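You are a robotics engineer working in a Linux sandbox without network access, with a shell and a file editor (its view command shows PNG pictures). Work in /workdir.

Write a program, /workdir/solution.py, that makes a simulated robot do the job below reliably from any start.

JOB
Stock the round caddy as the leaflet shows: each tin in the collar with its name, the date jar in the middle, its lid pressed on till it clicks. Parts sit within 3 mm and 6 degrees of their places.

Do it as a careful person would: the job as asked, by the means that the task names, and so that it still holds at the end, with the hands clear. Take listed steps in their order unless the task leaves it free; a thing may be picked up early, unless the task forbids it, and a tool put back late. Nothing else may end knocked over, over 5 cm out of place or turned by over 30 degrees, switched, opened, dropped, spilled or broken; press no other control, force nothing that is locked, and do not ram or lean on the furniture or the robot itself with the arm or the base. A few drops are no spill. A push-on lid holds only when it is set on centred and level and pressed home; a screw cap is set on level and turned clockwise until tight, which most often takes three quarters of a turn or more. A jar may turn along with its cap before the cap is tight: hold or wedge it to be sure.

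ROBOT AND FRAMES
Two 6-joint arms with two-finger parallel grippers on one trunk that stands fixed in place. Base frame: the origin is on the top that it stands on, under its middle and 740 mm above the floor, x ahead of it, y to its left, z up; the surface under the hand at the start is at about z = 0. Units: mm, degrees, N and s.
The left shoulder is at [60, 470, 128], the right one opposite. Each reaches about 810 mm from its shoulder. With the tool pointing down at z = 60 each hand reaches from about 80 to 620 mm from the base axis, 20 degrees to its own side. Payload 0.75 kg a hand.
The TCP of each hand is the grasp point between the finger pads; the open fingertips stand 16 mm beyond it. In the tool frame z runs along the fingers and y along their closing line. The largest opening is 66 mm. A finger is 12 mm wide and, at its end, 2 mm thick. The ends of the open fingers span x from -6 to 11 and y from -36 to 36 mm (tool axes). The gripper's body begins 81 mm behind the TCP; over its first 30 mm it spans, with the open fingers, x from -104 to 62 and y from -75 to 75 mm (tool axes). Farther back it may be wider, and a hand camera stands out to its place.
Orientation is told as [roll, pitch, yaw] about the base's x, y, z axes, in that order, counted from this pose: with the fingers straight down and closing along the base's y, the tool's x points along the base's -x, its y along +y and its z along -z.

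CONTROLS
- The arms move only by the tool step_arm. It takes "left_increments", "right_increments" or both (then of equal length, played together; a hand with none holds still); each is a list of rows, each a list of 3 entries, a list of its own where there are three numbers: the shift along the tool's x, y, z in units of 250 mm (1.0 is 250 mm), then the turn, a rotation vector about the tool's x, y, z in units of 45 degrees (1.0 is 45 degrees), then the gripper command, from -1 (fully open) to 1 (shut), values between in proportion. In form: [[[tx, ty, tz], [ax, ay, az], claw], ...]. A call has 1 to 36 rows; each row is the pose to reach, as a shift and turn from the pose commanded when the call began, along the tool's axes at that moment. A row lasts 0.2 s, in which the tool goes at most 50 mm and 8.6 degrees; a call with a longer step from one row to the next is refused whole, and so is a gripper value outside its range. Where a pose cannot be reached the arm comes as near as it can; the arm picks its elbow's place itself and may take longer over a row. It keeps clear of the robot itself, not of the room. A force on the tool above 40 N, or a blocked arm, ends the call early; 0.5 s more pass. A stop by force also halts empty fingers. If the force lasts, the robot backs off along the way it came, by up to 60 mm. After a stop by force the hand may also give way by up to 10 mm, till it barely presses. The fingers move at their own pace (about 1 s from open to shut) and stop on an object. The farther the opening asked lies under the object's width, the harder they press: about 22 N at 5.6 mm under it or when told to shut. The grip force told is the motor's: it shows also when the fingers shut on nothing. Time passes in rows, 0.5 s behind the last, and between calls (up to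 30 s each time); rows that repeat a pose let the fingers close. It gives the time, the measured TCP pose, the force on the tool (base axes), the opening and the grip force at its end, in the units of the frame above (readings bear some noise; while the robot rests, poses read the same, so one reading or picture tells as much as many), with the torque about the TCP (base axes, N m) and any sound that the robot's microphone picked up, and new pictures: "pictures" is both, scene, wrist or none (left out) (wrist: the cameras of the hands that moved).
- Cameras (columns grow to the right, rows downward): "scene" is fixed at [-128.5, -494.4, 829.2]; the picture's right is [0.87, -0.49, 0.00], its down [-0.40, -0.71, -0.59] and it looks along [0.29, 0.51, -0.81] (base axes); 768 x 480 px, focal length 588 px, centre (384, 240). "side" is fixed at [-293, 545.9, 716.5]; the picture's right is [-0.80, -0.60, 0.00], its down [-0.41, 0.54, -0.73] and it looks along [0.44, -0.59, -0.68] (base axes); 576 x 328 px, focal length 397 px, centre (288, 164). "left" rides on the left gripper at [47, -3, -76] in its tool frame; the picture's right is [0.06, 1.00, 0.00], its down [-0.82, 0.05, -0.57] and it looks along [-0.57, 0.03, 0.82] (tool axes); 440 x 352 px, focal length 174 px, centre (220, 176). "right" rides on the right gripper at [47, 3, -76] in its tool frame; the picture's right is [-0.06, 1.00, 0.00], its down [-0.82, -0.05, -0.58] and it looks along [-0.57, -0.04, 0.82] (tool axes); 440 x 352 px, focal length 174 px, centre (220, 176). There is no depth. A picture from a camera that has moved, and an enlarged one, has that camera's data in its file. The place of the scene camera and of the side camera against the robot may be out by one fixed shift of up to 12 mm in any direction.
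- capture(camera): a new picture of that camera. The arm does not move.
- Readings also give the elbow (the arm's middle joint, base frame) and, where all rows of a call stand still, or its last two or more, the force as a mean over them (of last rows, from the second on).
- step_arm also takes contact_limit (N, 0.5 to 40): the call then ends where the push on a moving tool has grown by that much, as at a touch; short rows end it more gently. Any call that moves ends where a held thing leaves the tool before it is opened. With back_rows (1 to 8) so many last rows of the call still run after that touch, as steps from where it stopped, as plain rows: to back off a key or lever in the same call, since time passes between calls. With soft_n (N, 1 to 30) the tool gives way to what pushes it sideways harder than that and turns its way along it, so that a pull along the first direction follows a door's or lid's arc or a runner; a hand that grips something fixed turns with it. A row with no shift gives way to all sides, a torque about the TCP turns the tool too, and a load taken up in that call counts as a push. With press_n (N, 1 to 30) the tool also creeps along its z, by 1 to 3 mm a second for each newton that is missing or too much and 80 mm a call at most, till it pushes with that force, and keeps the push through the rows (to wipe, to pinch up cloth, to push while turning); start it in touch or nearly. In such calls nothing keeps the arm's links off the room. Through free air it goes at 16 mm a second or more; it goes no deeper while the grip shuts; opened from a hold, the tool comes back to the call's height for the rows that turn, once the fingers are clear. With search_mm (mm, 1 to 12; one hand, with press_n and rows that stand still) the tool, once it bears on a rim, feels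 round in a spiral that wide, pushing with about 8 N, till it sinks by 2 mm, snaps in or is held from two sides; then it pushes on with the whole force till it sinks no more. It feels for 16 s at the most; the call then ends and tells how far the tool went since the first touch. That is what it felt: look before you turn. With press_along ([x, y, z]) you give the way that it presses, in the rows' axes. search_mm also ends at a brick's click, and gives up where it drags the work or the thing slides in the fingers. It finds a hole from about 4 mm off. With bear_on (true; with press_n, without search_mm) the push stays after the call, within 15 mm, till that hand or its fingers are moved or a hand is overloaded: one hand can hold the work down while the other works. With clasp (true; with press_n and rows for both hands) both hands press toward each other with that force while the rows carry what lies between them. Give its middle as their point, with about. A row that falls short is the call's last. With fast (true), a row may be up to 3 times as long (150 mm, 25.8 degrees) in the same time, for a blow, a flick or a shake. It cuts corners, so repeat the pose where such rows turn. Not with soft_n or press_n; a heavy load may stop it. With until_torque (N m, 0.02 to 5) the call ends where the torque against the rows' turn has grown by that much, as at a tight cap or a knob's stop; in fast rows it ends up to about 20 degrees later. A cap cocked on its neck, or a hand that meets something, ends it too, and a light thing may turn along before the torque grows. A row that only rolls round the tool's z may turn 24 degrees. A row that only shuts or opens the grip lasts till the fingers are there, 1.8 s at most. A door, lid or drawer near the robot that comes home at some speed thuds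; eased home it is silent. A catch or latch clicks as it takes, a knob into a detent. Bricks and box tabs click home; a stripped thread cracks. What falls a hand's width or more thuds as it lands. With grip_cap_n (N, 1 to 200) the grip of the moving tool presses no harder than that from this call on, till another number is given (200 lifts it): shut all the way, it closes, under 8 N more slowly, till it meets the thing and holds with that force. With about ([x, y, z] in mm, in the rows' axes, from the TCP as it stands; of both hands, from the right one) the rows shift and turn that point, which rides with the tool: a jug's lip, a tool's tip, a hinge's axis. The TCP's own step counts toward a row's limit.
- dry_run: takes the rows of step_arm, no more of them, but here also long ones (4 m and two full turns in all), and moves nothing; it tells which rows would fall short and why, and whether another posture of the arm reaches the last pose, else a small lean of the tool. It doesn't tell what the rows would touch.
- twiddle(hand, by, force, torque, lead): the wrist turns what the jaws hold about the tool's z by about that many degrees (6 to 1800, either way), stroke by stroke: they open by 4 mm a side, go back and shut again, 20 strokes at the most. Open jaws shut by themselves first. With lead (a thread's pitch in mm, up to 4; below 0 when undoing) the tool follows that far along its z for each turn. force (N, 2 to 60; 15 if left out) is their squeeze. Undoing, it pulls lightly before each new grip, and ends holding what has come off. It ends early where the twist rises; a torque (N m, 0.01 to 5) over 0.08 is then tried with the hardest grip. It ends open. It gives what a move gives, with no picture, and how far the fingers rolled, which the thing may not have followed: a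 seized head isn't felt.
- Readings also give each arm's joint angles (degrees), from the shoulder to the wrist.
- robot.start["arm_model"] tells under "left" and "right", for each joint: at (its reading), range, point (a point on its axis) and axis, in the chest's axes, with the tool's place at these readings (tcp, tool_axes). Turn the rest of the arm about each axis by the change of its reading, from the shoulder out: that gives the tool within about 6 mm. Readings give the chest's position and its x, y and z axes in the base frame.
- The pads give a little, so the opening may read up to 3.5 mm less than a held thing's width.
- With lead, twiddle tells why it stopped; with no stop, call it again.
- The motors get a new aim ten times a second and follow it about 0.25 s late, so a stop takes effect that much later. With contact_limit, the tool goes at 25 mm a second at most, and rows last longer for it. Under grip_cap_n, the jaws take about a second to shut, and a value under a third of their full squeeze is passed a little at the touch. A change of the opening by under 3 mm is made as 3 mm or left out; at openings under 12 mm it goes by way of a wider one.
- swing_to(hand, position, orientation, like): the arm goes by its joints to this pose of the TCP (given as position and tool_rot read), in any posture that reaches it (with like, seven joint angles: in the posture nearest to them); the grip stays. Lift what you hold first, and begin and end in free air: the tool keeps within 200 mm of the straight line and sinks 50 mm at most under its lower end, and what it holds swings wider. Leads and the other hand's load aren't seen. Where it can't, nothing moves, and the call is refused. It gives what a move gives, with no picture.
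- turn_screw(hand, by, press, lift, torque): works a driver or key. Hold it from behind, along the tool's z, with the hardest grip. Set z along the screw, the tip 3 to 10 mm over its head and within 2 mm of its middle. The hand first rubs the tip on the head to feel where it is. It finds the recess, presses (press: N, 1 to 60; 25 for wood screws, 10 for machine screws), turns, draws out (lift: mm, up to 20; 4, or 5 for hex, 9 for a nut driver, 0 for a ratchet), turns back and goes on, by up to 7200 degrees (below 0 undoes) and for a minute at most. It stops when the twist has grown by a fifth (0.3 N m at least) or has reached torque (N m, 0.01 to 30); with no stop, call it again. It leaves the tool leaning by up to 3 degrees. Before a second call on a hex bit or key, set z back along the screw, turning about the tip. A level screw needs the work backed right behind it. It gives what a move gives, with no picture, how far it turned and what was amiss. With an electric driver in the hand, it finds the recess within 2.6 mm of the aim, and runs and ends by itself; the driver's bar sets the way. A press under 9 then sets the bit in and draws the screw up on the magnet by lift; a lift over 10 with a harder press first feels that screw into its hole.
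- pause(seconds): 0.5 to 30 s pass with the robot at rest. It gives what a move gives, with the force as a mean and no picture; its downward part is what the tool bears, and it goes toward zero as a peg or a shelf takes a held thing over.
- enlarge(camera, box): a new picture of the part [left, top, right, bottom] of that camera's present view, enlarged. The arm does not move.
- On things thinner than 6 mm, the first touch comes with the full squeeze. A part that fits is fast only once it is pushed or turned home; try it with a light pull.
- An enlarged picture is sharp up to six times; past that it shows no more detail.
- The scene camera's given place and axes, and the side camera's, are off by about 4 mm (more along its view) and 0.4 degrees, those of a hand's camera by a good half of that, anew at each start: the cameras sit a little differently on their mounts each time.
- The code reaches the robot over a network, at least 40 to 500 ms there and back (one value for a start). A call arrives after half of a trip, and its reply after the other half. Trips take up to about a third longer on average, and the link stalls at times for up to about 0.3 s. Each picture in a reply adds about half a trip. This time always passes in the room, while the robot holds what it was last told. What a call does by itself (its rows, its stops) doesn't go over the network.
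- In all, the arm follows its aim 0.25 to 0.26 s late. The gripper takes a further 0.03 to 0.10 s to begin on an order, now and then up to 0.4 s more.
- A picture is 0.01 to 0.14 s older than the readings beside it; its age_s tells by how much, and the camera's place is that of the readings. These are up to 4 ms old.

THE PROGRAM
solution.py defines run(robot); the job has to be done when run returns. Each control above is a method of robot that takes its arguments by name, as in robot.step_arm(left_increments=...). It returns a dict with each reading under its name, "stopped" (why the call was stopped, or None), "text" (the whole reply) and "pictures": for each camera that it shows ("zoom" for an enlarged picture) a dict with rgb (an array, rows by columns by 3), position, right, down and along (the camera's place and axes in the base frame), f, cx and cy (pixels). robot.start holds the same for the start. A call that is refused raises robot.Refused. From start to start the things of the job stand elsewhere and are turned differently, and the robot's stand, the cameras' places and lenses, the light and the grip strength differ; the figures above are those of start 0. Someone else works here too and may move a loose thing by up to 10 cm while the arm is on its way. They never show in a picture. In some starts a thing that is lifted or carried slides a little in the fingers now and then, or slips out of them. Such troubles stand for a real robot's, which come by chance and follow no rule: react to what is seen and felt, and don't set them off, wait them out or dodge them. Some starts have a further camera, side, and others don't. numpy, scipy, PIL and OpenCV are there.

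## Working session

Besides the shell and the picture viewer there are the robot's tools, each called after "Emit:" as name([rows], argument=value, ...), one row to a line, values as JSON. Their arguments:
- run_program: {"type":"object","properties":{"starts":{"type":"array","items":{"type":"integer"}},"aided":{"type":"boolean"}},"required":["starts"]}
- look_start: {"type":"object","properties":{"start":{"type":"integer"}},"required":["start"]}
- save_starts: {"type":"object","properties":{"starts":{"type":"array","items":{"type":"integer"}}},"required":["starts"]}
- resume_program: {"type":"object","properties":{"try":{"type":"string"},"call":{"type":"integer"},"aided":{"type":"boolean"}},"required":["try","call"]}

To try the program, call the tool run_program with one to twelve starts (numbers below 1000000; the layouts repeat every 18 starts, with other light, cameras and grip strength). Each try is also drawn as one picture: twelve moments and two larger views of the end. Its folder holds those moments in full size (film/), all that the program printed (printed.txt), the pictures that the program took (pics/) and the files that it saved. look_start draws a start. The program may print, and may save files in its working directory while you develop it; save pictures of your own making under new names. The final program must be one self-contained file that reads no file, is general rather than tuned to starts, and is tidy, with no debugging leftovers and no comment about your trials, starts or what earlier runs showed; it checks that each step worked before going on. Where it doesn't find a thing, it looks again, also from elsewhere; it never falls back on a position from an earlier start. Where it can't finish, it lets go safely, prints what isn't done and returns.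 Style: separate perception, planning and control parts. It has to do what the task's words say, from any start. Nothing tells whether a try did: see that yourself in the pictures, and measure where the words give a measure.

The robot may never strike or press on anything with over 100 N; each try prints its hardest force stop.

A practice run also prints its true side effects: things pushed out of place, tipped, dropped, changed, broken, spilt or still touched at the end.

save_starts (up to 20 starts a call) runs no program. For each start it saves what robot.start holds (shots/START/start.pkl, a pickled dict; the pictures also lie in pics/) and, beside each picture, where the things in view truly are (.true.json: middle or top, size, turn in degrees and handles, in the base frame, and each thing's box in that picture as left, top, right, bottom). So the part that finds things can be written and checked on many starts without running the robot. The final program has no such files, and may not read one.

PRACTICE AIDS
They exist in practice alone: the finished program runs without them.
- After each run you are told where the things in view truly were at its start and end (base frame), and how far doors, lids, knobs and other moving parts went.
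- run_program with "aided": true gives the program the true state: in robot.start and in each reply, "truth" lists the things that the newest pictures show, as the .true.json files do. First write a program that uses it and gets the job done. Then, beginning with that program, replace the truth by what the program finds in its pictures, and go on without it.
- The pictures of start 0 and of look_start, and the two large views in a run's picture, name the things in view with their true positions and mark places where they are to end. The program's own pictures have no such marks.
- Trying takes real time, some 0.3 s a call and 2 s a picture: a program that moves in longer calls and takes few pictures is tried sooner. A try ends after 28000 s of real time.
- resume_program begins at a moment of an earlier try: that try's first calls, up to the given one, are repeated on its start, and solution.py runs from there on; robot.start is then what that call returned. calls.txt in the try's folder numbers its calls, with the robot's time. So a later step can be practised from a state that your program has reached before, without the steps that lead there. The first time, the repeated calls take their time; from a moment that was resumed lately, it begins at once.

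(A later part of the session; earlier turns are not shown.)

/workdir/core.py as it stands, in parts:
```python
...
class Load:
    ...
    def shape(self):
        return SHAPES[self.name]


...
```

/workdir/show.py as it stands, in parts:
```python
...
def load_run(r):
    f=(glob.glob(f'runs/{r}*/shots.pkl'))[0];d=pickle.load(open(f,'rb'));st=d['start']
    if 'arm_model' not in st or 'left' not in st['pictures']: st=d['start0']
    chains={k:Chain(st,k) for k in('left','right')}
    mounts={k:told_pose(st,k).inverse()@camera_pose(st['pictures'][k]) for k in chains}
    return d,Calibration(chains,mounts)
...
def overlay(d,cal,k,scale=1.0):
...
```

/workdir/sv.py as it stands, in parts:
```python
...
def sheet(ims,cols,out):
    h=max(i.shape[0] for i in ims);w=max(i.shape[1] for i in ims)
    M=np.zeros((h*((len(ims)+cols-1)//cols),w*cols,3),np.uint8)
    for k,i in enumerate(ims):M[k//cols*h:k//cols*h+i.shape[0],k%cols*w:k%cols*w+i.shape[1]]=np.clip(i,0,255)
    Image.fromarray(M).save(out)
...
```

Emit:
run_program(starts=[18,19,20,21,22,23,24,25,26,27,28,29], aided=true)

```text
start 18: the program ran to its end; ended at 1254 s after 444 calls; force stops 0; side effects: none; picture: runs/018_start18/film.png
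truly, at the start (base frame, mm): round caddy middle [209.0, -1.0, 16.0], turned -89.0 degrees; walnut tin middle [59.0, -209.0, 28.0], turned -58.0 degrees; sesame tin middle [317.0, 193.0, 33.0], turned -33.0 degrees; coconut tin middle [94.0, 336.0, 33.0], turned -124.0 degrees; cardamom tin middle [57.0, -288.0, 28.0], turned 98.0 degrees; ghee tin middle [70.0, 217.0, 31.0], turned -13.0 degrees; pumpkin seed tin middle [151.0, -208.0, 33.0], turned -156.0 degrees; cashew tin middle [261.0, 294.0, 33.0], turned 72.0 degrees; pistachio tin middle [183.0, 362.0, 30.0], turned -23.0 degrees; date jar middle [301.0, -224.0, 43.0], turned -113.0 degrees; date jar lid middle [226.0, -324.0, 28.0], turned 32.0 degrees; leaflet middle [480.0, -75.0, 133.0], turned -92.0 degrees; tin board middle [205.0, 265.0, 5.0], turned -90.0 degrees; jar board middle [205.0, -265.0, 5.0], turned -90.0 degrees
truly, at the end (base frame, mm): round caddy middle [209.0, -1.0, 16.0], turned -89.0 degrees; walnut tin middle [133.0, 29.0, 43.0], turned -95.0 degrees; sesame tin middle [133.0, -33.0, 43.0], turned 5.0 degrees; coconut tin middle [179.0, -78.0, 43.0], turned 131.0 degrees; cardamom tin middle [241.0, -76.0, 43.0], turned 54.0 degrees; ghee tin middle [285.0, -32.0, 43.0], turned 56.0 degrees; pumpkin seed tin middle [284.0, 32.0, 43.0], turned 135.0 degrees; cashew tin middle [239.0, 74.0, 43.0], turned -26.0 degrees; pistachio tin middle [177.0, 74.0, 43.0], turned 177.0 degrees; date jar middle [210.0, -2.0, 53.0], turned -70.0 degrees; date jar lid middle [210.0, -2.0, 97.0], turned 84.0 degrees; tin board middle [205.0, 265.0, 5.0], turned -90.0 degrees; jar board middle [205.0, -265.0, 5.0], turned -90.0 degrees

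start 19: the program did not end by itself; ended at 179 s after 63 calls; force stops 0; side effects: none; picture: runs/018_start19/film.png
truly, at the start (base frame, mm): round caddy middle [352.0, 48.0, 16.0], turned -90.0 degrees; walnut tin middle [213.0, -177.0, 29.0], turned -118.0 degrees; sesame tin middle [372.0, 230.0, 33.0], turned 92.0 degrees; coconut tin middle [222.0, 442.0, 23.0], turned 179.0 degrees; cardamom tin middle [256.0, -313.0, 31.0], turned -50.0 degrees; ghee tin middle [287.0, 257.0, 33.0], turned -8.0 degrees; pumpkin seed tin middle [384.0, -139.0, 33.0], turned 76.0 degrees; cashew tin middle [356.0, 370.0, 33.0], turned -97.0 degrees; pistachio tin middle [445.0, 363.0, 33.0], turned 47.0 degrees; date jar middle [477.0, -227.0, 43.0], turned -83.0 degrees; date jar lid middle [366.0, -253.0, 28.0], turned 15.0 degrees; jar board middle [354.0, -216.0, 5.0], turned -89.0 degrees; tin board middle [344.0, 305.0, 5.0], turned -87.0 degrees; leaflet middle [642.0, 37.0, 133.0], turned -91.0 degrees
truly, at the end (base frame, mm): round caddy middle [352.0, 48.0, 16.0], turned -90.0 degrees; walnut tin middle [213.0, -177.0, 29.0], turned -118.0 degrees; sesame tin middle [372.0, 230.0, 33.0], turned 92.0 degrees; coconut tin middle [222.0, 442.0, 23.0], turned 179.0 degrees; cardamom tin middle [256.0, -313.0, 31.0], turned -50.0 degrees; ghee tin middle [287.0, 257.0, 33.0], turned -8.0 degrees; pumpkin seed tin middle [384.0, -139.0, 33.0], turned 76.0 degrees; cashew tin middle [356.0, 370.0, 33.0], turned -97.0 degrees; pistachio tin middle [445.0, 363.0, 33.0], turned 47.0 degrees; date jar middle [477.0, -227.0, 43.0], turned -83.0 degrees; date jar lid middle [366.0, -253.0, 28.0], turned 15.0 degrees; tin board middle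 [344.0, 305.0, 5.0], turned -87.0 degrees; jar board middle [354.0, -216.0, 5.0], turned -89.0 degrees

start 20: the program ran to its end; ended at 2328 s after 730 calls; force stops 0; side effects: none; picture: runs/018_start20/film.png
truly, at the start (base frame, mm): round caddy middle [305.0, 100.0, 16.0], turned -90.0 degrees; walnut tin middle [191.0, -68.0, 30.0], turned 86.0 degrees; sesame tin middle [359.0, 319.0, 33.0], turned 11.0 degrees; coconut tin middle [211.0, 433.0, 33.0], turned 26.0 degrees; cardamom tin middle [258.0, -306.0, 23.0], turned -151.0 degrees; ghee tin middle [250.0, 331.0, 33.0], turned 85.0 degrees; pumpkin seed tin middle [262.0, -85.0, 33.0], turned 170.0 degrees; cashew tin middle [410.0, 432.0, 33.0], turned -109.0 degrees; pistachio tin middle [319.0, 405.0, 33.0], turned -84.0 degrees; date jar middle [429.0, -100.0, 43.0], turned 100.0 degrees; date jar lid middle [376.0, -204.0, 28.0], turned 162.0 degrees; jar board middle [305.0, -165.0, 5.0], turned -90.0 degrees; leaflet middle [586.0, 52.0, 133.0], turned -90.0 degrees; tin board middle [315.0, 380.0, 5.0], turned -78.0 degrees
truly, at the end (base frame, mm): round caddy middle [305.0, 100.0, 16.0], turned -90.0 degrees; walnut tin middle [196.0, -40.0, 25.0], turned 170.0 degrees; sesame tin middle [230.0, 69.0, 43.0], turned 19.0 degrees; coconut tin middle [274.0, 24.0, 43.0], turned -94.0 degrees; cardamom tin middle [337.0, 25.0, 43.0], turned -129.0 degrees; ghee tin middle [380.0, 69.0, 43.0], turned 70.0 degrees; pumpkin seed tin middle [382.0, 131.0, 43.0], turned 170.0 degrees; cashew tin middle [336.0, 176.0, 43.0], turned -78.0 degrees; pistachio tin middle [274.0, 175.0, 43.0], turned -121.0 degrees; date jar middle [305.0, 100.0, 53.0], turned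 122.0 degrees; date jar lid middle [305.0, 100.0, 97.0], turned -153.0 degrees; tin board middle [315.0, 380.0, 5.0], turned -78.0 degrees; jar board middle [305.0, -165.0, 5.0], turned -90.0 degrees
[0]=name;snapshot(job,name);return _stock(job,name)
                                                                 ~~~~~~^^^^^^^^^^
  File "solution.py", line 1642, in stock
    raise Trouble(f"the {name} could not be put in its place")
<run_path>.Trouble: the walnut could not be put in its place

start 21: the program ran to its end; ended at 743 s after 285 calls; force stops 0; side effects: none; picture: runs/018_start21/film.png
truly, at the start (base frame, mm): round caddy middle [319.0, 11.0, 16.0], turned 174.0 degrees; walnut tin middle [152.0, -194.0, 27.0], turned -131.0 degrees; sesame tin middle [441.0, 286.0, 30.0], turned 50.0 degrees; coconut tin middle [144.0, 331.0, 23.0], turned 57.0 degrees; cardamom tin middle [263.0, -372.0, 28.0], turned 44.0 degrees; ghee tin middle [229.0, 251.0, 33.0], turned -6.0 degrees; pumpkin seed tin middle [260.0, -209.0, 33.0], turned -144.0 degrees; cashew tin middle [281.0, 327.0, 33.0], turned 2.0 degrees; pistachio tin middle [296.0, 232.0, 33.0], turned -90.0 degrees; date jar middle [378.0, -223.0, 43.0], turned 149.0 degrees; date jar lid middle [360.0, -310.0, 28.0], turned 90.0 degrees; jar board middle [305.0, -265.0, 5.0], turned -90.0 degrees; tin board middle [305.0, 265.0, 5.0], turned -90.0 degrees; leaflet middle [589.0, 83.0, 133.0], turned -90.0 degrees
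truly, at the end (base frame, mm): round caddy middle [319.0, 11.0, 16.0], turned 174.0 degrees; walnut tin middle [359.0, 82.0, 43.0], turned -78.0 degrees; sesame tin middle [296.0, 90.0, 43.0], turned 90.0 degrees; coconut tin middle [248.0, 50.0, 43.0], turned 49.0 degrees; cardamom tin middle [241.0, -12.0, 43.0], turned 150.0 degrees; ghee tin middle [281.0, -61.0, 43.0], turned 15.0 degrees; pumpkin seed tin middle [342.0, -69.0, 43.0], turned -136.0 degrees; cashew tin middle [390.0, -28.0, 43.0], turned -53.0 degrees; pistachio tin middle [398.0, 34.0, 43.0], turned -120.0 degrees; date jar middle [319.0, 11.0, 53.0], turned 172.0 degrees; date jar lid middle [319.0, 11.0, 97.0], turned 121.0 degrees; tin board middle [305.0, 265.0, 5.0], turned -90.0 degrees; jar board middle [305.0, -265.0, 5.0], turned -90.0 degrees

start 22: the program ran to its end; ended at 318 s after 125 calls; force stops 0; side effects: caddy lid is still touched; picture: runs/018_start22/film.png
truly, at the start (base frame, mm): round caddy middle [355.0, 50.0, 16.0], turned -90.0 degrees; walnut tin middle [208.0, -131.0, 28.0], turned -8.0 degrees; sesame tin middle [496.0, 338.0, 29.0], turned -44.0 degrees; coconut tin middle [211.0, 347.0, 29.0], turned -76.0 degrees; cardamom tin middle [231.0, -341.0, 23.0], turned -113.0 degrees; ghee tin middle [350.0, 260.0, 33.0], turned 129.0 degrees; pumpkin seed tin middle [297.0, -193.0, 33.0], turned 55.0 degrees; cashew tin middle [388.0, 361.0, 33.0], turned 134.0 degrees; pistachio tin middle [306.0, 384.0, 33.0], turned -103.0 degrees; date jar middle [400.0, -153.0, 43.0], turned 47.0 degrees; date jar lid middle [386.0, -284.0, 28.0], turned 157.0 degrees; jar board middle [355.0, -215.0, 5.0], turned -90.0 degrees; tin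 board middle [355.0, 315.0, 5.0], turned -90.0 degrees; leaflet middle [618.0, 75.0, 133.0], turned -90.0 degrees
truly, at the end (base frame, mm): round caddy middle [355.0, 50.0, 16.0], turned -90.0 degrees; walnut tin middle [208.0, -131.0, 28.0], turned -8.0 degrees; sesame tin middle [496.0, 338.0, 29.0], turned -44.0 degrees; coconut tin middle [211.0, 347.0, 29.0], turned -76.0 degrees; cardamom tin middle [231.0, -341.0, 23.0], turned -113.0 degrees; ghee tin middle [350.0, 260.0, 33.0], turned 129.0 degrees; pumpkin seed tin middle [297.0, -193.0, 33.0], turned 55.0 degrees; cashew tin middle [388.0, 361.0, 33.0], turned 134.0 degrees; pistachio tin middle [306.0, 384.0, 33.0], turned -103.0 degrees; date jar middle [355.0, 51.0, 53.0], turned 62.0 degrees; date jar lid middle [364.0, -296.0, 248.0], turned 159.0 degrees; jar board middle [355.0, -215.0, 5.0], turned -90.0 degrees; tin board middle [355.0, 315.0, 5.0], turned -90.0 degrees
me;snapshot(job,name);return _stock(job,name)
                                                                 ~~~~~~^^^^^^^^^^
  File "solution.py", line 1642, in stock
    raise Trouble(f"the {name} could not be put in its place")
<run_path>.Trouble: the date jar lid could not be put in its place

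start 23: the program ran to its end; ended at 365 s after 132 calls; force stops 4, the hardest at 43 N; side effects: caddy lid is still touched; caddy jar is still touched; picture: runs/018_start23/film.png
truly, at the start (base frame, mm): round caddy middle [344.0, 50.0, 16.0], turned 94.0 degrees; walnut tin middle [241.0, -167.0, 33.0], turned 28.0 degrees; sesame tin middle [473.0, 269.0, 33.0], turned 44.0 degrees; coconut tin middle [202.0, 374.0, 27.0], turned -33.0 degrees; cardamom tin middle [245.0, -314.0, 29.0], turned -61.0 degrees; ghee tin middle [272.0, 273.0, 33.0], turned -90.0 degrees; pumpkin seed tin middle [346.0, -145.0, 33.0], turned -19.0 degrees; cashew tin middle [382.0, 352.0, 33.0], turned -63.0 degrees; pistachio tin middle [355.0, 273.0, 33.0], turned -90.0 degrees; date jar middle [465.0, -166.0, 43.0], turned 30.0 degrees; date jar lid middle [461.0, -274.0, 28.0], turned 28.0 degrees; jar board middle [355.0, -215.0, 5.0], turned -90.0 degrees; tin board middle [355.0, 315.0, 5.0], turned -90.0 degrees; leaflet middle [623.0, 81.0, 133.0], turned -90.0 degrees
truly, at the end (base frame, mm): round caddy middle [345.0, 50.0, 16.0], turned 94.0 degrees; walnut tin middle [241.0, -167.0, 33.0], turned 28.0 degrees; sesame tin middle [473.0, 269.0, 33.0], turned 44.0 degrees; coconut tin middle [202.0, 374.0, 27.0], turned -33.0 degrees; cardamom tin middle [245.0, -314.0, 29.0], turned -61.0 degrees; ghee tin middle [272.0, 273.0, 33.0], turned -90.0 degrees; pumpkin seed tin middle [346.0, -145.0, 33.0], turned -19.0 degrees; cashew tin middle [382.0, 352.0, 33.0], turned -63.0 degrees; pistachio tin middle [355.0, 273.0, 33.0], turned -90.0 degrees; date jar middle [348.0, 57.0, 56.0], turned -56.0 degrees; date jar lid middle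 [281.0, -67.0, 60.0], turned 69.0 degrees; jar board middle [355.0, -215.0, 5.0], turned -90.0 degrees; tin board middle [355.0, 315.0, 5.0], turned -90.0 degrees; leaflet middle [623.0, 81.0, 133.0], turned -90.0 degrees
me;snapshot(job,name);return _stock(job,name)
                                                                 ~~~~~~^^^^^^^^^^
  File "solution.py", line 1642, in stock
    raise Trouble(f"the {name} could not be put in its place")
<run_path>.Trouble: the date jar lid could not be put in its place

start 24: the program ran to its end; ended at 1544 s after 540 calls; force stops 0; side effects: none; picture: runs/018_start24/film.png
truly, at the start (base frame, mm): round caddy middle [305.0, 0.0, 16.0], turned -90.0 degrees; walnut tin middle [159.0, -209.0, 28.0], turned -59.0 degrees; sesame tin middle [440.0, 206.0, 31.0], turned 150.0 degrees; coconut tin middle [128.0, 336.0, 23.0], turned -38.0 degrees; cardamom tin middle [236.0, -322.0, 33.0], turned 77.0 degrees; ghee tin middle [222.0, 223.0, 33.0], turned -90.0 degrees; pumpkin seed tin middle [315.0, -185.0, 33.0], turned 11.0 degrees; cashew tin middle [417.0, 335.0, 33.0], turned -116.0 degrees; pistachio tin middle [305.0, 223.0, 33.0], turned -90.0 degrees; date jar middle [443.0, -276.0, 40.0], turned -102.0 degrees; date jar lid middle [328.0, -319.0, 28.0], turned 7.0 degrees; jar board middle [305.0, -265.0, 5.0], turned -90.0 degrees; leaflet middle [586.0, -29.0, 133.0], turned -88.0 degrees; tin board middle [305.0, 265.0, 5.0], turned -90.0 degrees
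truly, at the end (base frame, mm): round caddy middle [305.0, 0.0, 16.0], turned -90.0 degrees; walnut tin middle [159.0, -209.0, 28.0], turned -59.0 degrees; sesame tin middle [440.0, 206.0, 31.0], turned 150.0 degrees; coconut tin middle [274.0, -77.0, 43.0], turned -173.0 degrees; cardamom tin middle [336.0, -76.0, 43.0], turned 107.0 degrees; ghee tin middle [381.0, -32.0, 43.0], turned -79.0 degrees; pumpkin seed tin middle [381.0, 32.0, 43.0], turned 79.0 degrees; cashew tin middle [336.0, 75.0, 43.0], turned -71.0 degrees; pistachio tin middle [274.0, 76.0, 43.0], turned -105.0 degrees; date jar middle [306.0, 0.0, 53.0], turned -155.0 degrees; date jar lid middle [306.0, 0.0, 97.0], turned 35.0 degrees; tin board middle [305.0, 265.0, 5.0], turned -90.0 degrees; leaflet middle [586.0, -29.0, 133.0], turned -88.0 degrees; jar board middle [305.0, -265.0, 5.0], turned -90.0 degrees
[0]=name;snapshot(job,name);return _stock(job,name)
                                                                 ~~~~~~^^^^^^^^^^
  File "solution.py", line 1642, in stock
    raise Trouble(f"the {name} could not be put in its place")
<run_path>.Trouble: the sesame could not be put in its place

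start 25: the program ran to its end; ended at 836 s after 295 calls; force stops 0; side effects: none; picture: runs/018_start25/film.png
truly, at the start (base frame, mm): round caddy middle [255.0, 0.0, 16.0], turned -90.0 degrees; walnut tin middle [106.0, -245.0, 28.0], turned -20.0 degrees; sesame tin middle [274.0, 204.0, 33.0], turned -46.0 degrees; coconut tin middle [87.0, 275.0, 23.0], turned -134.0 degrees; cardamom tin middle [179.0, -338.0, 33.0], turned 33.0 degrees; ghee tin middle [179.0, 210.0, 33.0], turned -97.0 degrees; pumpkin seed tin middle [269.0, -326.0, 33.0], turned -25.0 degrees; cashew tin middle [272.0, 321.0, 33.0], turned -97.0 degrees; pistachio tin middle [348.0, 311.0, 33.0], turned 97.0 degrees; date jar middle [246.0, -210.0, 43.0], turned 112.0 degrees; date jar lid middle [366.0, -335.0, 28.0], turned -89.0 degrees; jar board middle [253.0, -275.0, 5.0], turned -88.0 degrees; leaflet middle [523.0, -30.0, 133.0], turned -91.0 degrees; tin board middle [267.0, 279.0, 5.0], turned -97.0 degrees
truly, at the end (base frame, mm): round caddy middle [255.0, 0.0, 16.0], turned -90.0 degrees; walnut tin middle [179.0, 32.0, 43.0], turned -51.0 degrees; sesame tin middle [180.0, -32.0, 43.0], turned -16.0 degrees; coconut tin middle [224.0, -76.0, 43.0], turned -74.0 degrees; cardamom tin middle [287.0, -75.0, 43.0], turned 56.0 degrees; ghee tin middle [330.0, -32.0, 43.0], turned -81.0 degrees; pumpkin seed tin middle [331.0, 31.0, 43.0], turned -70.0 degrees; cashew tin middle [287.0, 76.0, 43.0], turned 166.0 degrees; pistachio tin middle [224.0, 75.0, 43.0], turned 59.0 degrees; date jar middle [255.0, 0.0, 53.0], turned 127.0 degrees; date jar lid middle [255.0, 0.0, 97.0], turned -44.0 degrees; tin board middle [267.0, 279.0,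 5.0], turned -97.0 degrees; jar board middle [253.0, -275.0, 5.0], turned -88.0 degrees

start 26: the program ran to its end; ended at 880 s after 344 calls; force stops 0; side effects: none; picture: runs/018_start26/film.png
truly, at the start (base frame, mm): round caddy middle [314.0, 12.0, 16.0], turned -92.0 degrees; walnut tin middle [158.0, -184.0, 28.0], turned 75.0 degrees; sesame tin middle [396.0, 272.0, 33.0], turned -61.0 degrees; coconut tin middle [208.0, 338.0, 33.0], turned 87.0 degrees; cardamom tin middle [132.0, -303.0, 23.0], turned 96.0 degrees; ghee tin middle [220.0, 234.0, 33.0], turned 81.0 degrees; pumpkin seed tin middle [293.0, -185.0, 33.0], turned 83.0 degrees; cashew tin middle [363.0, 360.0, 33.0], turned -122.0 degrees; pistachio tin middle [298.0, 229.0, 33.0], turned -133.0 degrees; date jar middle [388.0, -225.0, 43.0], turned -90.0 degrees; date jar lid middle [338.0, -322.0, 28.0], turned 112.0 degrees; tin board middle [325.0, 287.0, 5.0], turned -96.0 degrees; jar board middle [305.0, -265.0, 5.0], turned -90.0 degrees; leaflet middle [593.0, 40.0, 133.0], turned -90.0 degrees
truly, at the end (base frame, mm): round caddy middle [314.0, 12.0, 16.0], turned -92.0 degrees; walnut tin middle [240.0, 45.0, 43.0], turned 45.0 degrees; sesame tin middle [238.0, -17.0, 43.0], turned -50.0 degrees; coconut tin middle [281.0, -63.0, 43.0], turned 112.0 degrees; cardamom tin middle [343.0, -65.0, 43.0], turned 92.0 degrees; ghee tin middle [389.0, -23.0, 43.0], turned 92.0 degrees; pumpkin seed tin middle [392.0, 40.0, 43.0], turned 119.0 degrees; cashew tin middle [349.0, 86.0, 43.0], turned -76.0 degrees; pistachio tin middle [286.0, 88.0, 43.0], turned -148.0 degrees; date jar middle [315.0, 12.0, 53.0], turned -69.0 degrees; date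 jar lid middle [315.0, 12.0, 97.0], turned 139.0 degrees; tin board middle [325.0, 287.0, 5.0], turned -96.0 degrees; jar board middle [305.0, -265.0, 5.0], turned -90.0 degrees

start 27: the program ran to its end; ended at 920 s after 324 calls; force stops 0; side effects: none; picture: runs/018_start27/film.png
truly, at the start (base frame, mm): round caddy middle [305.0, 0.0, 16.0], turned -90.0 degrees; walnut tin middle [195.0, -218.0, 33.0], turned 118.0 degrees; sesame tin middle [359.0, 269.0, 33.0], turned -179.0 degrees; coconut tin middle [187.0, 330.0, 33.0], turned 35.0 degrees; cardamom tin middle [245.0, -360.0, 31.0], turned 45.0 degrees; ghee tin middle [195.0, 183.0, 33.0], turned 173.0 degrees; pumpkin seed tin middle [295.0, -245.0, 33.0], turned 26.0 degrees; cashew tin middle [373.0, 349.0, 33.0], turned -34.0 degrees; pistachio tin middle [289.0, 208.0, 33.0], turned -2.0 degrees; date jar middle [408.0, -212.0, 43.0], turned -92.0 degrees; date jar lid middle [354.0, -327.0, 28.0], turned -169.0 degrees; jar board middle [305.0, -265.0, 5.0], turned -90.0 degrees; leaflet middle [561.0, 2.0, 133.0], turned -90.0 degrees; tin board middle [305.0, 265.0, 5.0], turned -90.0 degrees
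truly, at the end (base frame, mm): round caddy middle [305.0, 0.0, 16.0], turned -90.0 degrees; walnut tin middle [230.0, 32.0, 43.0], turned 134.0 degrees; sesame tin middle [229.0, -31.0, 43.0], turned -164.0 degrees; coconut tin middle [274.0, -76.0, 43.0], turned -115.0 degrees; cardamom tin middle [336.0, -75.0, 43.0], turned 130.0 degrees; ghee tin middle [381.0, -31.0, 43.0], turned -170.0 degrees; pumpkin seed tin middle [381.0, 32.0, 43.0], turned 86.0 degrees; cashew tin middle [337.0, 76.0, 43.0], turned 12.0 degrees; pistachio tin middle [274.0, 75.0, 43.0], turned -9.0 degrees; date jar middle [305.0, 0.0, 53.0], turned -70.0 degrees; date jar lid middle [305.0, 0.0, 97.0], turned -131.0 degrees; jar board middle [305.0, -265.0, 5.0], turned -90.0 degrees; tin board middle [305.0, 265.0, 5.0], turned -90.0 degrees

start 28: the program did not end by itself; ended at 181 s after 64 calls; force stops 0; side effects: none; picture: runs/018_start28/film.png
truly, at the start (base frame, mm): round caddy middle [364.0, 34.0, 16.0], turned -89.0 degrees; walnut tin middle [242.0, -206.0, 33.0], turned 19.0 degrees; sesame tin middle [493.0, 330.0, 29.0], turned -100.0 degrees; coconut tin middle [267.0, 421.0, 30.0], turned 22.0 degrees; cardamom tin middle [204.0, -303.0, 23.0], turned 14.0 degrees; ghee tin middle [209.0, 258.0, 29.0], turned -150.0 degrees; pumpkin seed tin middle [354.0, -192.0, 33.0], turned -134.0 degrees; cashew tin middle [350.0, 274.0, 33.0], turned 121.0 degrees; pistachio tin middle [418.0, 350.0, 33.0], turned 178.0 degrees; date jar middle [459.0, -182.0, 43.0], turned 100.0 degrees; date jar lid middle [459.0, -269.0, 28.0], turned -23.0 degrees; tin board middle [352.0, 320.0, 5.0], turned -92.0 degrees; jar board middle [355.0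, -215.0, 5.0], turned -90.0 degrees; leaflet middle [633.0, 45.0, 133.0], turned -90.0 degrees
truly, at the end (base frame, mm): round caddy middle [364.0, 34.0, 16.0], turned -89.0 degrees; walnut tin middle [242.0, -206.0, 33.0], turned 19.0 degrees; sesame tin middle [493.0, 330.0, 29.0], turned -100.0 degrees; coconut tin middle [267.0, 421.0, 30.0], turned 22.0 degrees; cardamom tin middle [204.0, -303.0, 23.0], turned 14.0 degrees; ghee tin middle [209.0, 258.0, 29.0], turned -150.0 degrees; pumpkin seed tin middle [354.0, -192.0, 33.0], turned -134.0 degrees; cashew tin middle [350.0, 274.0, 33.0], turned 121.0 degrees; pistachio tin middle [418.0, 350.0, 33.0], turned 178.0 degrees; date jar middle [459.0, -182.0, 43.0], turned 100.0 degrees; date jar lid middle [459.0, -269.0, 28.0], turned -23.0 degrees; tin board middle [352.0, 320.0, 5.0], turned -92.0 degrees; jar board middle [355.0, -215.0, 5.0], turned -90.0 degrees

start 29: the program ran to its end; ended at 21 s after 7 calls; force stops 0; side effects: none; picture: runs/018_start29/film.png
truly, at the start (base frame, mm): round caddy middle [305.0, 0.0, 16.0], turned -90.0 degrees; walnut tin middle [209.0, -181.0, 33.0], turned 6.0 degrees; sesame tin middle [383.0, 226.0, 33.0], turned 79.0 degrees; coconut tin middle [213.0, 381.0, 23.0], turned -151.0 degrees; cardamom tin middle [141.0, -327.0, 23.0], turned -122.0 degrees; ghee tin middle [219.0, 221.0, 33.0], turned -94.0 degrees; pumpkin seed tin middle [305.0, -223.0, 33.0], turned -90.0 degrees; cashew tin middle [337.0, 332.0, 33.0], turned -144.0 degrees; pistachio tin middle [296.0, 239.0, 33.0], turned 81.0 degrees; date jar middle [423.0, -189.0, 43.0], turned -179.0 degrees; date jar lid middle [404.0, -291.0, 28.0], turned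 -126.0 degrees; jar board middle [305.0, -265.0, 5.0], turned -90.0 degrees; leaflet middle [583.0, -21.0, 133.0], turned -88.0 degrees; tin board middle [305.0, 257.0, 5.0], turned -94.0 degrees
truly, at the end (base frame, mm): round caddy middle [305.0, 0.0, 16.0], turned -90.0 degrees; walnut tin middle [209.0, -181.0, 33.0], turned 6.0 degrees; sesame tin middle [383.0, 226.0, 33.0], turned 79.0 degrees; coconut tin middle [213.0, 381.0, 23.0], turned -151.0 degrees; cardamom tin middle [141.0, -327.0, 23.0], turned -122.0 degrees; ghee tin middle [219.0, 221.0, 33.0], turned -94.0 degrees; pumpkin seed tin middle [305.0, -223.0, 33.0], turned -90.0 degrees; cashew tin middle [337.0, 332.0, 33.0], turned -144.0 degrees; pistachio tin middle [296.0, 239.0, 33.0], turned 81.0 degrees; date jar middle [423.0, -189.0, 43.0], turned -179.0 degrees; date jar lid middle [404.0, -291.0, 28.0], turned -126.0 degrees; jar board middle [305.0, -265.0, 5.0], turned -90.0 degrees; tin board middle [305.0, 257.0, 5.0], turned -94.0 degrees
bearings()
                   ~~~~~~~~~~~~~~~~^^
  File "solution.py", line 1434, in get_bearings
    self.locate_caddy()
    ~~~~~~~~~~~~~~~~~^^
  File "solution.py", line 1404, in locate_caddy
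    raise Trouble("the caddy is nowhere to be seen")
<run_path>.Trouble: the caddy is nowhere to be seen
```

```bash
cd /workdir; cat > summ.sh <<'EOF'
#!/bin/bash
for d in runs/$1*; do echo "#### $d"; grep -E "Looking again|MOVED|TEXT|Error|Trouble:|^cpu" $d/log.txt | grep -v "heard: snap'\]$" | cut -c1-${2:-170} | uniq -c | head -${3:-14}; done
EOF
chmod +x summ.sh; ./summ.sh 018; tail -3 runs/018_start19/log.txt runs/018_start28/log.txt runs/018_start19/printed.txt | cut -c1-200; free -m; nproc
```

```text
#### runs/018_start18
      7 Looking again: the cardamom is seen in ever new places.
      1 Looking again: the sesame does not go down into its place.
      1 Looking again: the walnut is seen in ever new places.
      1 cpu 65.514605915
#### runs/018_start19
#### runs/018_start20
      2 Looking again: the date jar does not go down into its place.
      1       TEXT 304 ['stopped in row 12 (left hand): the held thing left the tool; the commanded pose is now the measured one']
      1 Looking again: the left arm did not finish its move (stopped in row 12 (left hand): the held thing left the tool; the commanded pose is now the measured one).
      9 Looking again: the walnut is nowhere to be seen.
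      1 <run_path>.Trouble: the walnut could not be put in its place
      1 cpu 77.64703216699999
#### runs/018_start21
      1 cpu 49.750436794
#### runs/018_start22
     10 Looking again: there is no way to put the date jar lid down.
      1 <run_path>.Trouble: the date jar lid could not be put in its place
      1 cpu 64.119137153
#### runs/018_start23
      1       MOVED date jar [344.0, 50.0, 53.0] 52.0 0 -> [341.0, 43.0, 59.0] 50.0 15
      1       MOVED date jar [340.0, 40.0, 61.0] 51.0 23 -> [339.0, 38.0, 62.0] 50.0 29
      1       MOVED date jar [339.0, 37.0, 62.0] 50.0 29 -> [342.0, 45.0, 60.0] 51.0 19
      1       MOVED date jar [342.0, 45.0, 60.0] 51.0 19 -> [340.0, 41.0, 61.0] 50.0 26
      1       MOVED date jar [340.0, 41.0, 61.0] 50.0 26 -> [346.0, 52.0, 63.0] 42.0 58
      1       MOVED date jar [346.0, 52.0, 63.0] 42.0 58 -> [348.0, 56.0, 66.0] 33.0 58
      1       MOVED date jar [348.0, 57.0, 66.0] 33.0 57 -> [351.0, 59.0, 56.0] -53.0 105
      1       TEXT 122 ['stops so far: 1, the hardest at 41 N', 'stopped in row 11 (right hand): the force on the tool passed its limit at 41 N (the readings are from after the s
      1 Looking again: the right arm did not finish its move (stopped in row 11 (right hand): the force on the tool passed its limit at 41 N (the readings are from after the stop
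      1       TEXT 123 ['stops so far: 1, the hardest at 41 N']
      1       TEXT 124 ['stops so far: 2, the hardest at 43 N', 'stopped (right hand): the force on the tool passed its limit at 43 N (the readings are from after the stop); the 
      1 Looking again: the right arm did not finish its move (stopped (right hand): the force on the tool passed its limit at 43 N (the readings are from after the stop); the com
      1       TEXT 125 ['right hand out of reach, approached as far as the arm can: row 3 (row 3: joint 5 at its end (1 is at the shoulder); short by 9.0 mm and 3.0 degrees)', 's
      1       MOVED date jar [351.0, 59.0, 56.0] -53.0 105 -> [348.0, 57.0, 56.0] -54.0 104
#### runs/018_start24
      2 Looking again: the date jar is seen in ever new places.
      1       MOVED date jar [303.0, 2.0, 63.0] -153.0 35 -> [295.0, 8.0, 65.0] -157.0 15
      1       MOVED date jar [296.0, 8.0, 65.0] -157.0 15 -> [302.0, 3.0, 63.0] -155.0 8
      1       MOVED date jar [305.0, 2.0, 64.0] -150.0 3 -> [304.0, 0.0, 53.0] -154.0 0
      2 Looking again: the pumpkin seed does not go down into its place.
      1 Looking again: the coconut does not go down into its place.
     10 Looking again: the sesame is seen in ever new places.
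      1 <run_path>.Trouble: the sesame could not be put in its place
      1 cpu 66.33478632100001
#### runs/018_start25
      1 cpu 45.620282725
#### runs/018_start26
      1       MOVED date jar [315.0, 14.0, 54.0] -67.0 3 -> [314.0, 13.0, 62.0] -67.0 3
      1       MOVED date jar [314.0, 13.0, 62.0] -67.0 3 -> [315.0, 12.0, 53.0] -69.0 0
      1       TEXT 164 ['stopped in row 9 (right hand): the held thing left the tool; the commanded pose is now the measured one']
      1 Looking again: the right arm did not finish its move (stopped in row 9 (right hand): the held thing left the tool; the commanded pose is now the measured one).
      1 Looking again: the walnut is seen in ever new places.
      1 cpu 54.99500746299999
#### runs/018_start27
      2 Looking again: the pumpkin seed does not go down into its place.
      1 cpu 50.733529722
#### runs/018_start28
#### runs/018_start29
      1       TEXT 6 ['taken']
      1       TEXT 7 ['taken']
      1 <run_path>.Trouble: the caddy is nowhere to be seen
      1 cpu 1.45841799
               total        used        free      shared  buff/cache   available
Mem:            3984         333        3156          13         720        3651
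Swap:              0           0           0
2tail: option used in invalid context -- 3
```

```bash
cd /workdir; for s in 19 28; do tail -n 2 runs/018_start$s/log.txt | cut -c1-200; cat runs/018_start$s/printed.txt | cut -c1-300; tail -n 2 runs/018_start$s/calls.txt; done; cat /sys/fs/cgroup/memory.events 2>/dev/null; dmesg 2>/dev/null | tail -3; echo; sed -n '/== call.*date jar lid/,$p' runs/018_start23/log.txt | cut -c1-190 | head -40
```

```text
      shot 27 right t=178 [ 233.5 -482.9  215.3] open 66.0 true None
   fingers right 0.91 [ 2.2 -0.1 -0.4] [-0.1  2.   0. ]
62 177.7 s step_arm
63 178.5 s step_arm
   fingers right 0.94 [ 1.4 -0.1 -0.2] [0.1 1.6 0. ]
        parts cashew [352.1 272.4   9.4] 0 pumpkin seed [ 352.1 -193.1    9.8] 0 pistachio [421.1 347.3   9.8] 0 sesame [489.2 326.8   6.5] 17 ghee [218.5 257.1   8.4] 18 cardamom [ 201.3 -303.    -0.
63 179.8 s step_arm
64 180.6 s step_arm

== call 88 date jar lid
  plan date jar lid right 1.6 tilt 20 final from [ 462.7 -279.4    9. ] 0
      shot 35 right t=257 [ 439.8 -289.1  114.2] open 44.5 true ([461.0, -274.0, 28.0], 28.0, 0)
        parts date jar lid [ 463.9 -279.4   10.5] 0
          straight [ 453.2 -283.8   74.5] err [ 0.6 -1.4  2.8] [ 0.1 -0.3 -0.1] F [-0.2, -0.5, -1.2]
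          straight [ 453.2 -283.8   74.5] err [ 0.8 -0.2  2.1] [ 0.1 -0.4 -0.1] F [4.2, 1.2, 1.6]
      shot 36 right t=263 [ 453.9 -284.    76.6] open 44.5 true ([461.0, -274.0, 28.0], 28.0, 0)
          straight [ 463.3 -279.5   43.3] err [ 0.4 -0.4  1.3] [-0.1 -0.1  0. ] F [-6.4, -4.0, -3.1]
          straight [ 463.9 -280.    62.9] err [0.6 0.2 0.3] [-0.1 -0.3 -0.1] F [-0.4, -0.7, -1.8]
      shot 37 right t=272 [ 464.6 -279.8   63.3] open 24.5 true ([462.0, -275.0, 46.0], 28.0, 0)
        in hand 0.44 [11.3 -0.4 31.3] [-20.3  -0.3]
      shot 38 right t=280 [349.8  44.1 132.8] open 24.5 true ([344.0, 48.0, 116.0], 68.0, 0)
        in hand 0.42 [ 7.6  0.1 27.8] [ 2.7 -0.3]
        caddy 0.83 n=340 [-0.  -0.   0.1] [0. 0. 0.] at [350.7  45.3] -176.8
      MOVED date jar [344.0, 50.0, 53.0] 52.0 0 -> [341.0, 43.0, 59.0] 50.0 15
          straight [355.   53.  119.5] err [-16.4 -27.9   2.8] [ 1.1 -0.6 -0.1] F [3.7, 5.9, 9.3]
          straight [355.   53.  119.5] err [-15.9 -27.3   2.4] [ 1.3 -0.8 -0.1] F [4.9, 7.4, 13.5]
          straight [355.   53.  119.5] err [-16.3 -27.6   2.2] [ 1.2 -0.6 -0. ] F [5.9, 10.7, 14.0]
          straight [355.   53.  119.5] err [-16.7 -28.5   2. ] [ 1.1 -0.5  0.2] F [3.7, 6.9, 11.6]
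      shot 39 right t=296 [338.4  24.5 121.4] open 24.5 true ([330.0, 22.0, 106.0], 69.0, 22)
        in hand 0.41 [ 7.6 -0.2 27.6] [ 2.7 -0.3]
        caddy 0.79 n=389 [-0.  -0.   0.1] [-0.   0.1 -0. ] at [350.8  45.5] -176.8
          straight [354.9  53.5 119.2] err [-15.6 -27.4   1.8] [ 1.2 -0.7  0. ] F [2.1, 3.4, 12.3]
          straight [354.9  53.5 119.2] err [-15.7 -27.9   1.3] [ 1.3 -0.7 -0. ] F [4.5, 9.5, 15.0]
          straight [354.9  53.5 119.2] err [-15.6 -27.6   1.3] [ 1.1 -0.6  0. ] F [-1.0, -2.7, 11.4]
          straight [354.9  53.5 119.2] err [-16.1 -28.    1.2] [ 1.  -0.6  0.1] F [1.3, 2.5, 17.1]
      shot 40 right t=312 [338.7  25.4 120.5] open 24.5 true ([330.0, 23.0, 105.0], 69.0, 24)
        in hand 0.42 [ 7.5 -0.1 27.1] [ 2.6 -0.2]
        caddy 0.79 n=391 [ 0.1  0.1 -0.1] [-0.  0. -0.] at [350.9  45.6] -176.9
          straight [355.2  53.3 118.7] err [-16.3 -28.    1.7] [ 1.3 -0.7 -0. ] F [-8.7, -14.9, 9.1]
          straight [355.2  53.3 118.7] err [-18.9 -33.    1.1] [-0.2  0.2  0.2] F [-0.2, -0.1, 12.2]
          straight [355.2  53.3 118.7] err [-18.7 -32.8   0.6] [ 0.1 -0.   0.2] F [-8.9, -15.9, 11.3]
      MOVED date jar [340.0, 40.0, 61.0] 51.0 23 -> [339.0, 38.0, 62.0] 50.0 29
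          straight [355.2  53.3 118.7] err [-22.3 -39.1  -1.2] [-2.   1.1  0.2] F [-10.1, -16.9, 10.4]
      shot 41 right t=328 [332.6  13.9 117. ] open 24.5 true ([324.0, 12.0, 103.0], 70.0, 14)
        in hand 0.45 [ 5.5 -0.1 29.8] [-1.2 -0.3]
        caddy 0.80 n=354 [ 0.1  0.1 -0.2] [0. 0. 0.] at [350.9  45.6] -176.8
      MOVED date jar [339.0, 37.0, 62.0] 50.0 29 -> [342.0, 45.0, 60.0] 51.0 19
          straight [353.1  50.  121.8] err [-14.2 -23.7  -2.1] [-1.2  0.7  0.2] F [8.0, 14.9, 21.6]
      MOVED date jar [342.0, 45.0, 60.0] 51.0 19 -> [340.0, 41.0, 61.0] 50.0 26
```

```bash
cd /workdir; grep -h "SEAT\|PRESS" runs/018*/log.txt | cut -c1-230 | awk '{printf "%s\n",$0}' | sort | head -90
```

```text
   PRESS ['snap'] [[10.0, 18.0, 8.0], [3.0, 4.0, 4.0], [12.0, 24.0, 14.0], [-4.0, -6.0, 4.0], [9.0, 17.0, 15.0], [-14.0, -26.0, -9.0]]
   PRESS ['snap'] [[10.0, 18.0, 9.0]]
   PRESS ['snap'] [[2.0, 1.0, 1.0], [7.0, 15.0, 9.0], [7.0, 16.0, 13.0], [4.0, 9.0, 12.0], [2.0, 1.0, 10.0], [2.0, 3.0, 14.0], [-4.0, -10.0, 9.0], [-6.0, -15.0, 11.0], [0.0, -0.0, -3.0]]
   PRESS ['snap'] [[2.0, 7.0, 9.0], [-4.0, -8.0, 2.0], [-12.0, -25.0, -7.0]]
   PRESS ['snap'] [[4.0, 13.0, 6.0], [6.0, 18.0, 11.0], [0.0, 3.0, 7.0], [-5.0, -15.0, 1.0], [0.0, 2.0, 9.0], [-2.0, -9.0, 8.0], [-4.0, -14.0, 9.0], [-1.0, -0.0, -2.0]]
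   PRESS ['snap'] [[6.0, 10.0, 8.0], [8.0, 15.0, 11.0], [-1.0, -2.0, 7.0], [8.0, 12.0, 15.0], [-2.0, -2.0, -3.0]]
   PRESS ['snap'] [[8.0, 21.0, 5.0], [5.0, 10.0, 5.0], [-2.0, -3.0, 1.0], [4.0, 14.0, 8.0], [0.0, 2.0, 5.0], [-9.0, -21.0, -0.0], [-7.0, -20.0, 2.0], [-4.0, -10.0, 7.0], [-8.0, -23.0, 3.0], [-2.0, -10.0, 11.0], [-4.0, -11.0, 11.0]
   SEAT cardamom ('0.64', array([ 0. , -0.5, -1.3]), '1.2')
   SEAT cardamom ('0.65', array([0.5, 0.5, 0.5]), '0.2')
   SEAT cardamom ('0.66', array([ 0.5, -0.1, -1.8]), '1.0')
   SEAT cardamom ('0.66', array([-0.3, -0.2,  0.4]), '0.5')
   SEAT cardamom ('0.67', array([ 0.4, -0.2, -1. ]), '0.9')
   SEAT cardamom ('0.68', array([ 0.3,  0.1, -1.6]), '0.8')
   SEAT cardamom ('0.68', array([ 0.4, -1.8, -0.7]), '2.1')
   SEAT cashew ('0.72', array([-0.2, -0.3,  0. ]), '0.6')
   SEAT cashew ('0.72', array([0.3, 0.5, 1.2]), '1.2')
   SEAT cashew ('0.73', array([ 0.1, -0. ,  0.1]), '0.5')
   SEAT cashew ('0.73', array([ 0.1, -1.1,  0.2]), '0.7')
   SEAT cashew ('0.73', array([0.6, 0.6, 0.4]), '0.4')
   SEAT cashew ('0.74', array([-0.1, -0. , -0.1]), '0.3')
   SEAT cashew ('0.74', array([-0.3, -0.2, -0.6]), '0.6')
   SEAT coconut ('0.63', array([-1.5, -0.7, -0.1]), '1.9')
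   SEAT coconut ('0.64', array([-0.2, -0.8,  0.9]), '0.3')
   SEAT coconut ('0.70', array([ 0.3, -0.3,  0.7]), '0.3')
   SEAT coconut ('0.70', array([ 0.3, -0.5,  0.8]), '0.2')
   SEAT coconut ('0.70', array([-0. , -0.6,  1. ]), '0.3')
   SEAT coconut ('0.70', array([-0.2, -0.1,  1.3]), '0.4')
   SEAT coconut ('0.71', array([ 0.4, -0.8,  1.1]), '0.3')
   SEAT date jar ('0.56', array([-0.5, -0.3,  1.5]), '0.2')
   SEAT date jar ('0.60', array([-0.1,  0.3,  1.7]), '0.2')
   SEAT date jar ('0.61', array([-0. ,  0.3,  1.7]), '0.5')
   SEAT date jar ('0.64', array([-1.3, -2.3,  0.2]), '2.0')
   SEAT date jar ('0.65', array([-0.6,  0.3,  1.9]), '1.2')
   SEAT date jar ('0.65', array([-0.6, -1.9,  1.3]), '1.5')
   SEAT date jar ('0.65', array([-2.3, -1.4, -1.3]), '1.9')
   SEAT date jar ('0.66', array([-1.2, -0.4,  1.5]), '0.4')
   SEAT date jar None
   SEAT date jar lid ('0.44', array([-0.7, -1.7,  0.3]), '1.6')
   SEAT date jar lid ('0.51', array([ 0. , -0.2, -0.5]), '0.6')
   SEAT date jar lid None
   SEAT date jar lid None
   SEAT date jar lid None
   SEAT date jar lid None
   SEAT date jar lid None
   SEAT ghee ('0.68', array([ 0.4, -1.5, -0.6]), '2.4')
   SEAT ghee ('0.68', array([ 0.5, -0.1,  0.8]), '0.3')
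   SEAT ghee ('0.68', array([-0. , -0.4,  0.9]), '0.3')
   SEAT ghee ('0.69', array([-0.1,  0.2,  0.6]), '0.8')
   SEAT ghee ('0.69', array([-0.2, -0.7,  0.1]), '0.3')
   SEAT ghee ('0.70', array([ 0.3, -0.8,  0.5]), '0.3')
   SEAT ghee ('0.71', array([ 0.4, -0.4,  0.5]), '0.0')
   SEAT pistachio ('0.71', array([ 0.5, -0.3, -0.5]), '0.2')
   SEAT pistachio ('0.71', array([-0.1,  0.3,  0.9]), '1.2')
   SEAT pistachio ('0.71', array([-0.3, -0.3,  0.7]), '0.8')
   SEAT pistachio ('0.72', array([-0.3,  0.2,  0.9]), '1.2')
   SEAT pistachio ('0.73', array([-0.2,  0.5,  0.8]), '0.2')
   SEAT pistachio ('0.73', array([0.2, 0.1, 0.5]), '0.8')
   SEAT pistachio ('0.74', array([-0.2, -0.5, -0.7]), '0.3')
   SEAT pumpkin seed ('0.68', array([ 0.5, -0.6, -0.9]), '2.1')
   SEAT pumpkin seed ('0.69', array([ 0.6,  0.3, -0.4]), '0.3')
   SEAT pumpkin seed ('0.70', array([-0. ,  0.3,  0.3]), '0.3')
   SEAT pumpkin seed ('0.70', array([0.7, 0.2, 0.6]), '0.5')
   SEAT pumpkin seed ('0.71', array([ 0.4,  0.1, -0. ]), '0.5')
   SEAT pumpkin seed ('0.73', array([ 0.6, -0.1,  0.7]), '0.4')
   SEAT pumpkin seed ('0.74', array([ 1.4, -0.6, -0.5]), '2.0')
   SEAT sesame ('0.74', array([-0.1, -0. ,  0.4]), '1.0')
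   SEAT sesame ('0.74', array([-1.7,  0.2,  0.3]), '1.2')
   SEAT sesame ('0.75', array([-0.2, -0.1,  0.2]), '0.9')
   SEAT sesame ('0.75', array([-0.3, -0.3, -0.7]), '1.2')
   SEAT sesame ('0.75', array([0. , 0.2, 1.1]), '0.5')
   SEAT sesame ('0.76', array([-0.1,  0. , -0.7]), '0.8')
   SEAT walnut ('0.56', array([-0.6, -2.6,  1. ]), '1.9')
   SEAT walnut ('0.59', array([-0.2, -0.4,  0.8]), '0.2')
   SEAT walnut ('0.64', array([-0. , -0.7,  0.7]), '1.4')
   SEAT walnut ('0.67', array([-0.2,  0.1, -0.2]), '0.4')
   SEAT walnut ('0.67', array([-0.3, -0.1, -1.4]), '0.8')
```

```bash
cd /workdir; cat > crop.py <<'EOF'
# crop.py run k[,k..] x0 y0 x1 y1 scale [raw]
from show import *
d,cal=load_run(sys.argv[1]);x0,y0,x1,y1,sc=map(int,sys.argv[3:8]);ims=[]
for k in map(int,sys.argv[2].split(',')):
    raw=cv2.resize(np.asarray(d['shots'][k]['picture']['rgb']),None,fx=sc,fy=sc,interpolation=cv2.INTER_CUBIC)
    if 'raw' in sys.argv or 'both' in sys.argv:ims.append(raw[y0*sc:y1*sc,x0*sc:x1*sc])
    if 'raw' not in sys.argv:ims.append(overlay(d,cal,k,sc)[y0*sc:y1*sc,x0*sc:x1*sc])
sheet(ims,min(len(ims),max(1,1500//ims[0].shape[1])),'v/a.png')
EOF
python3 crop.py 018_start23 36,37,38 160 120 280 260 4 both
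```

```text
(no output)
```

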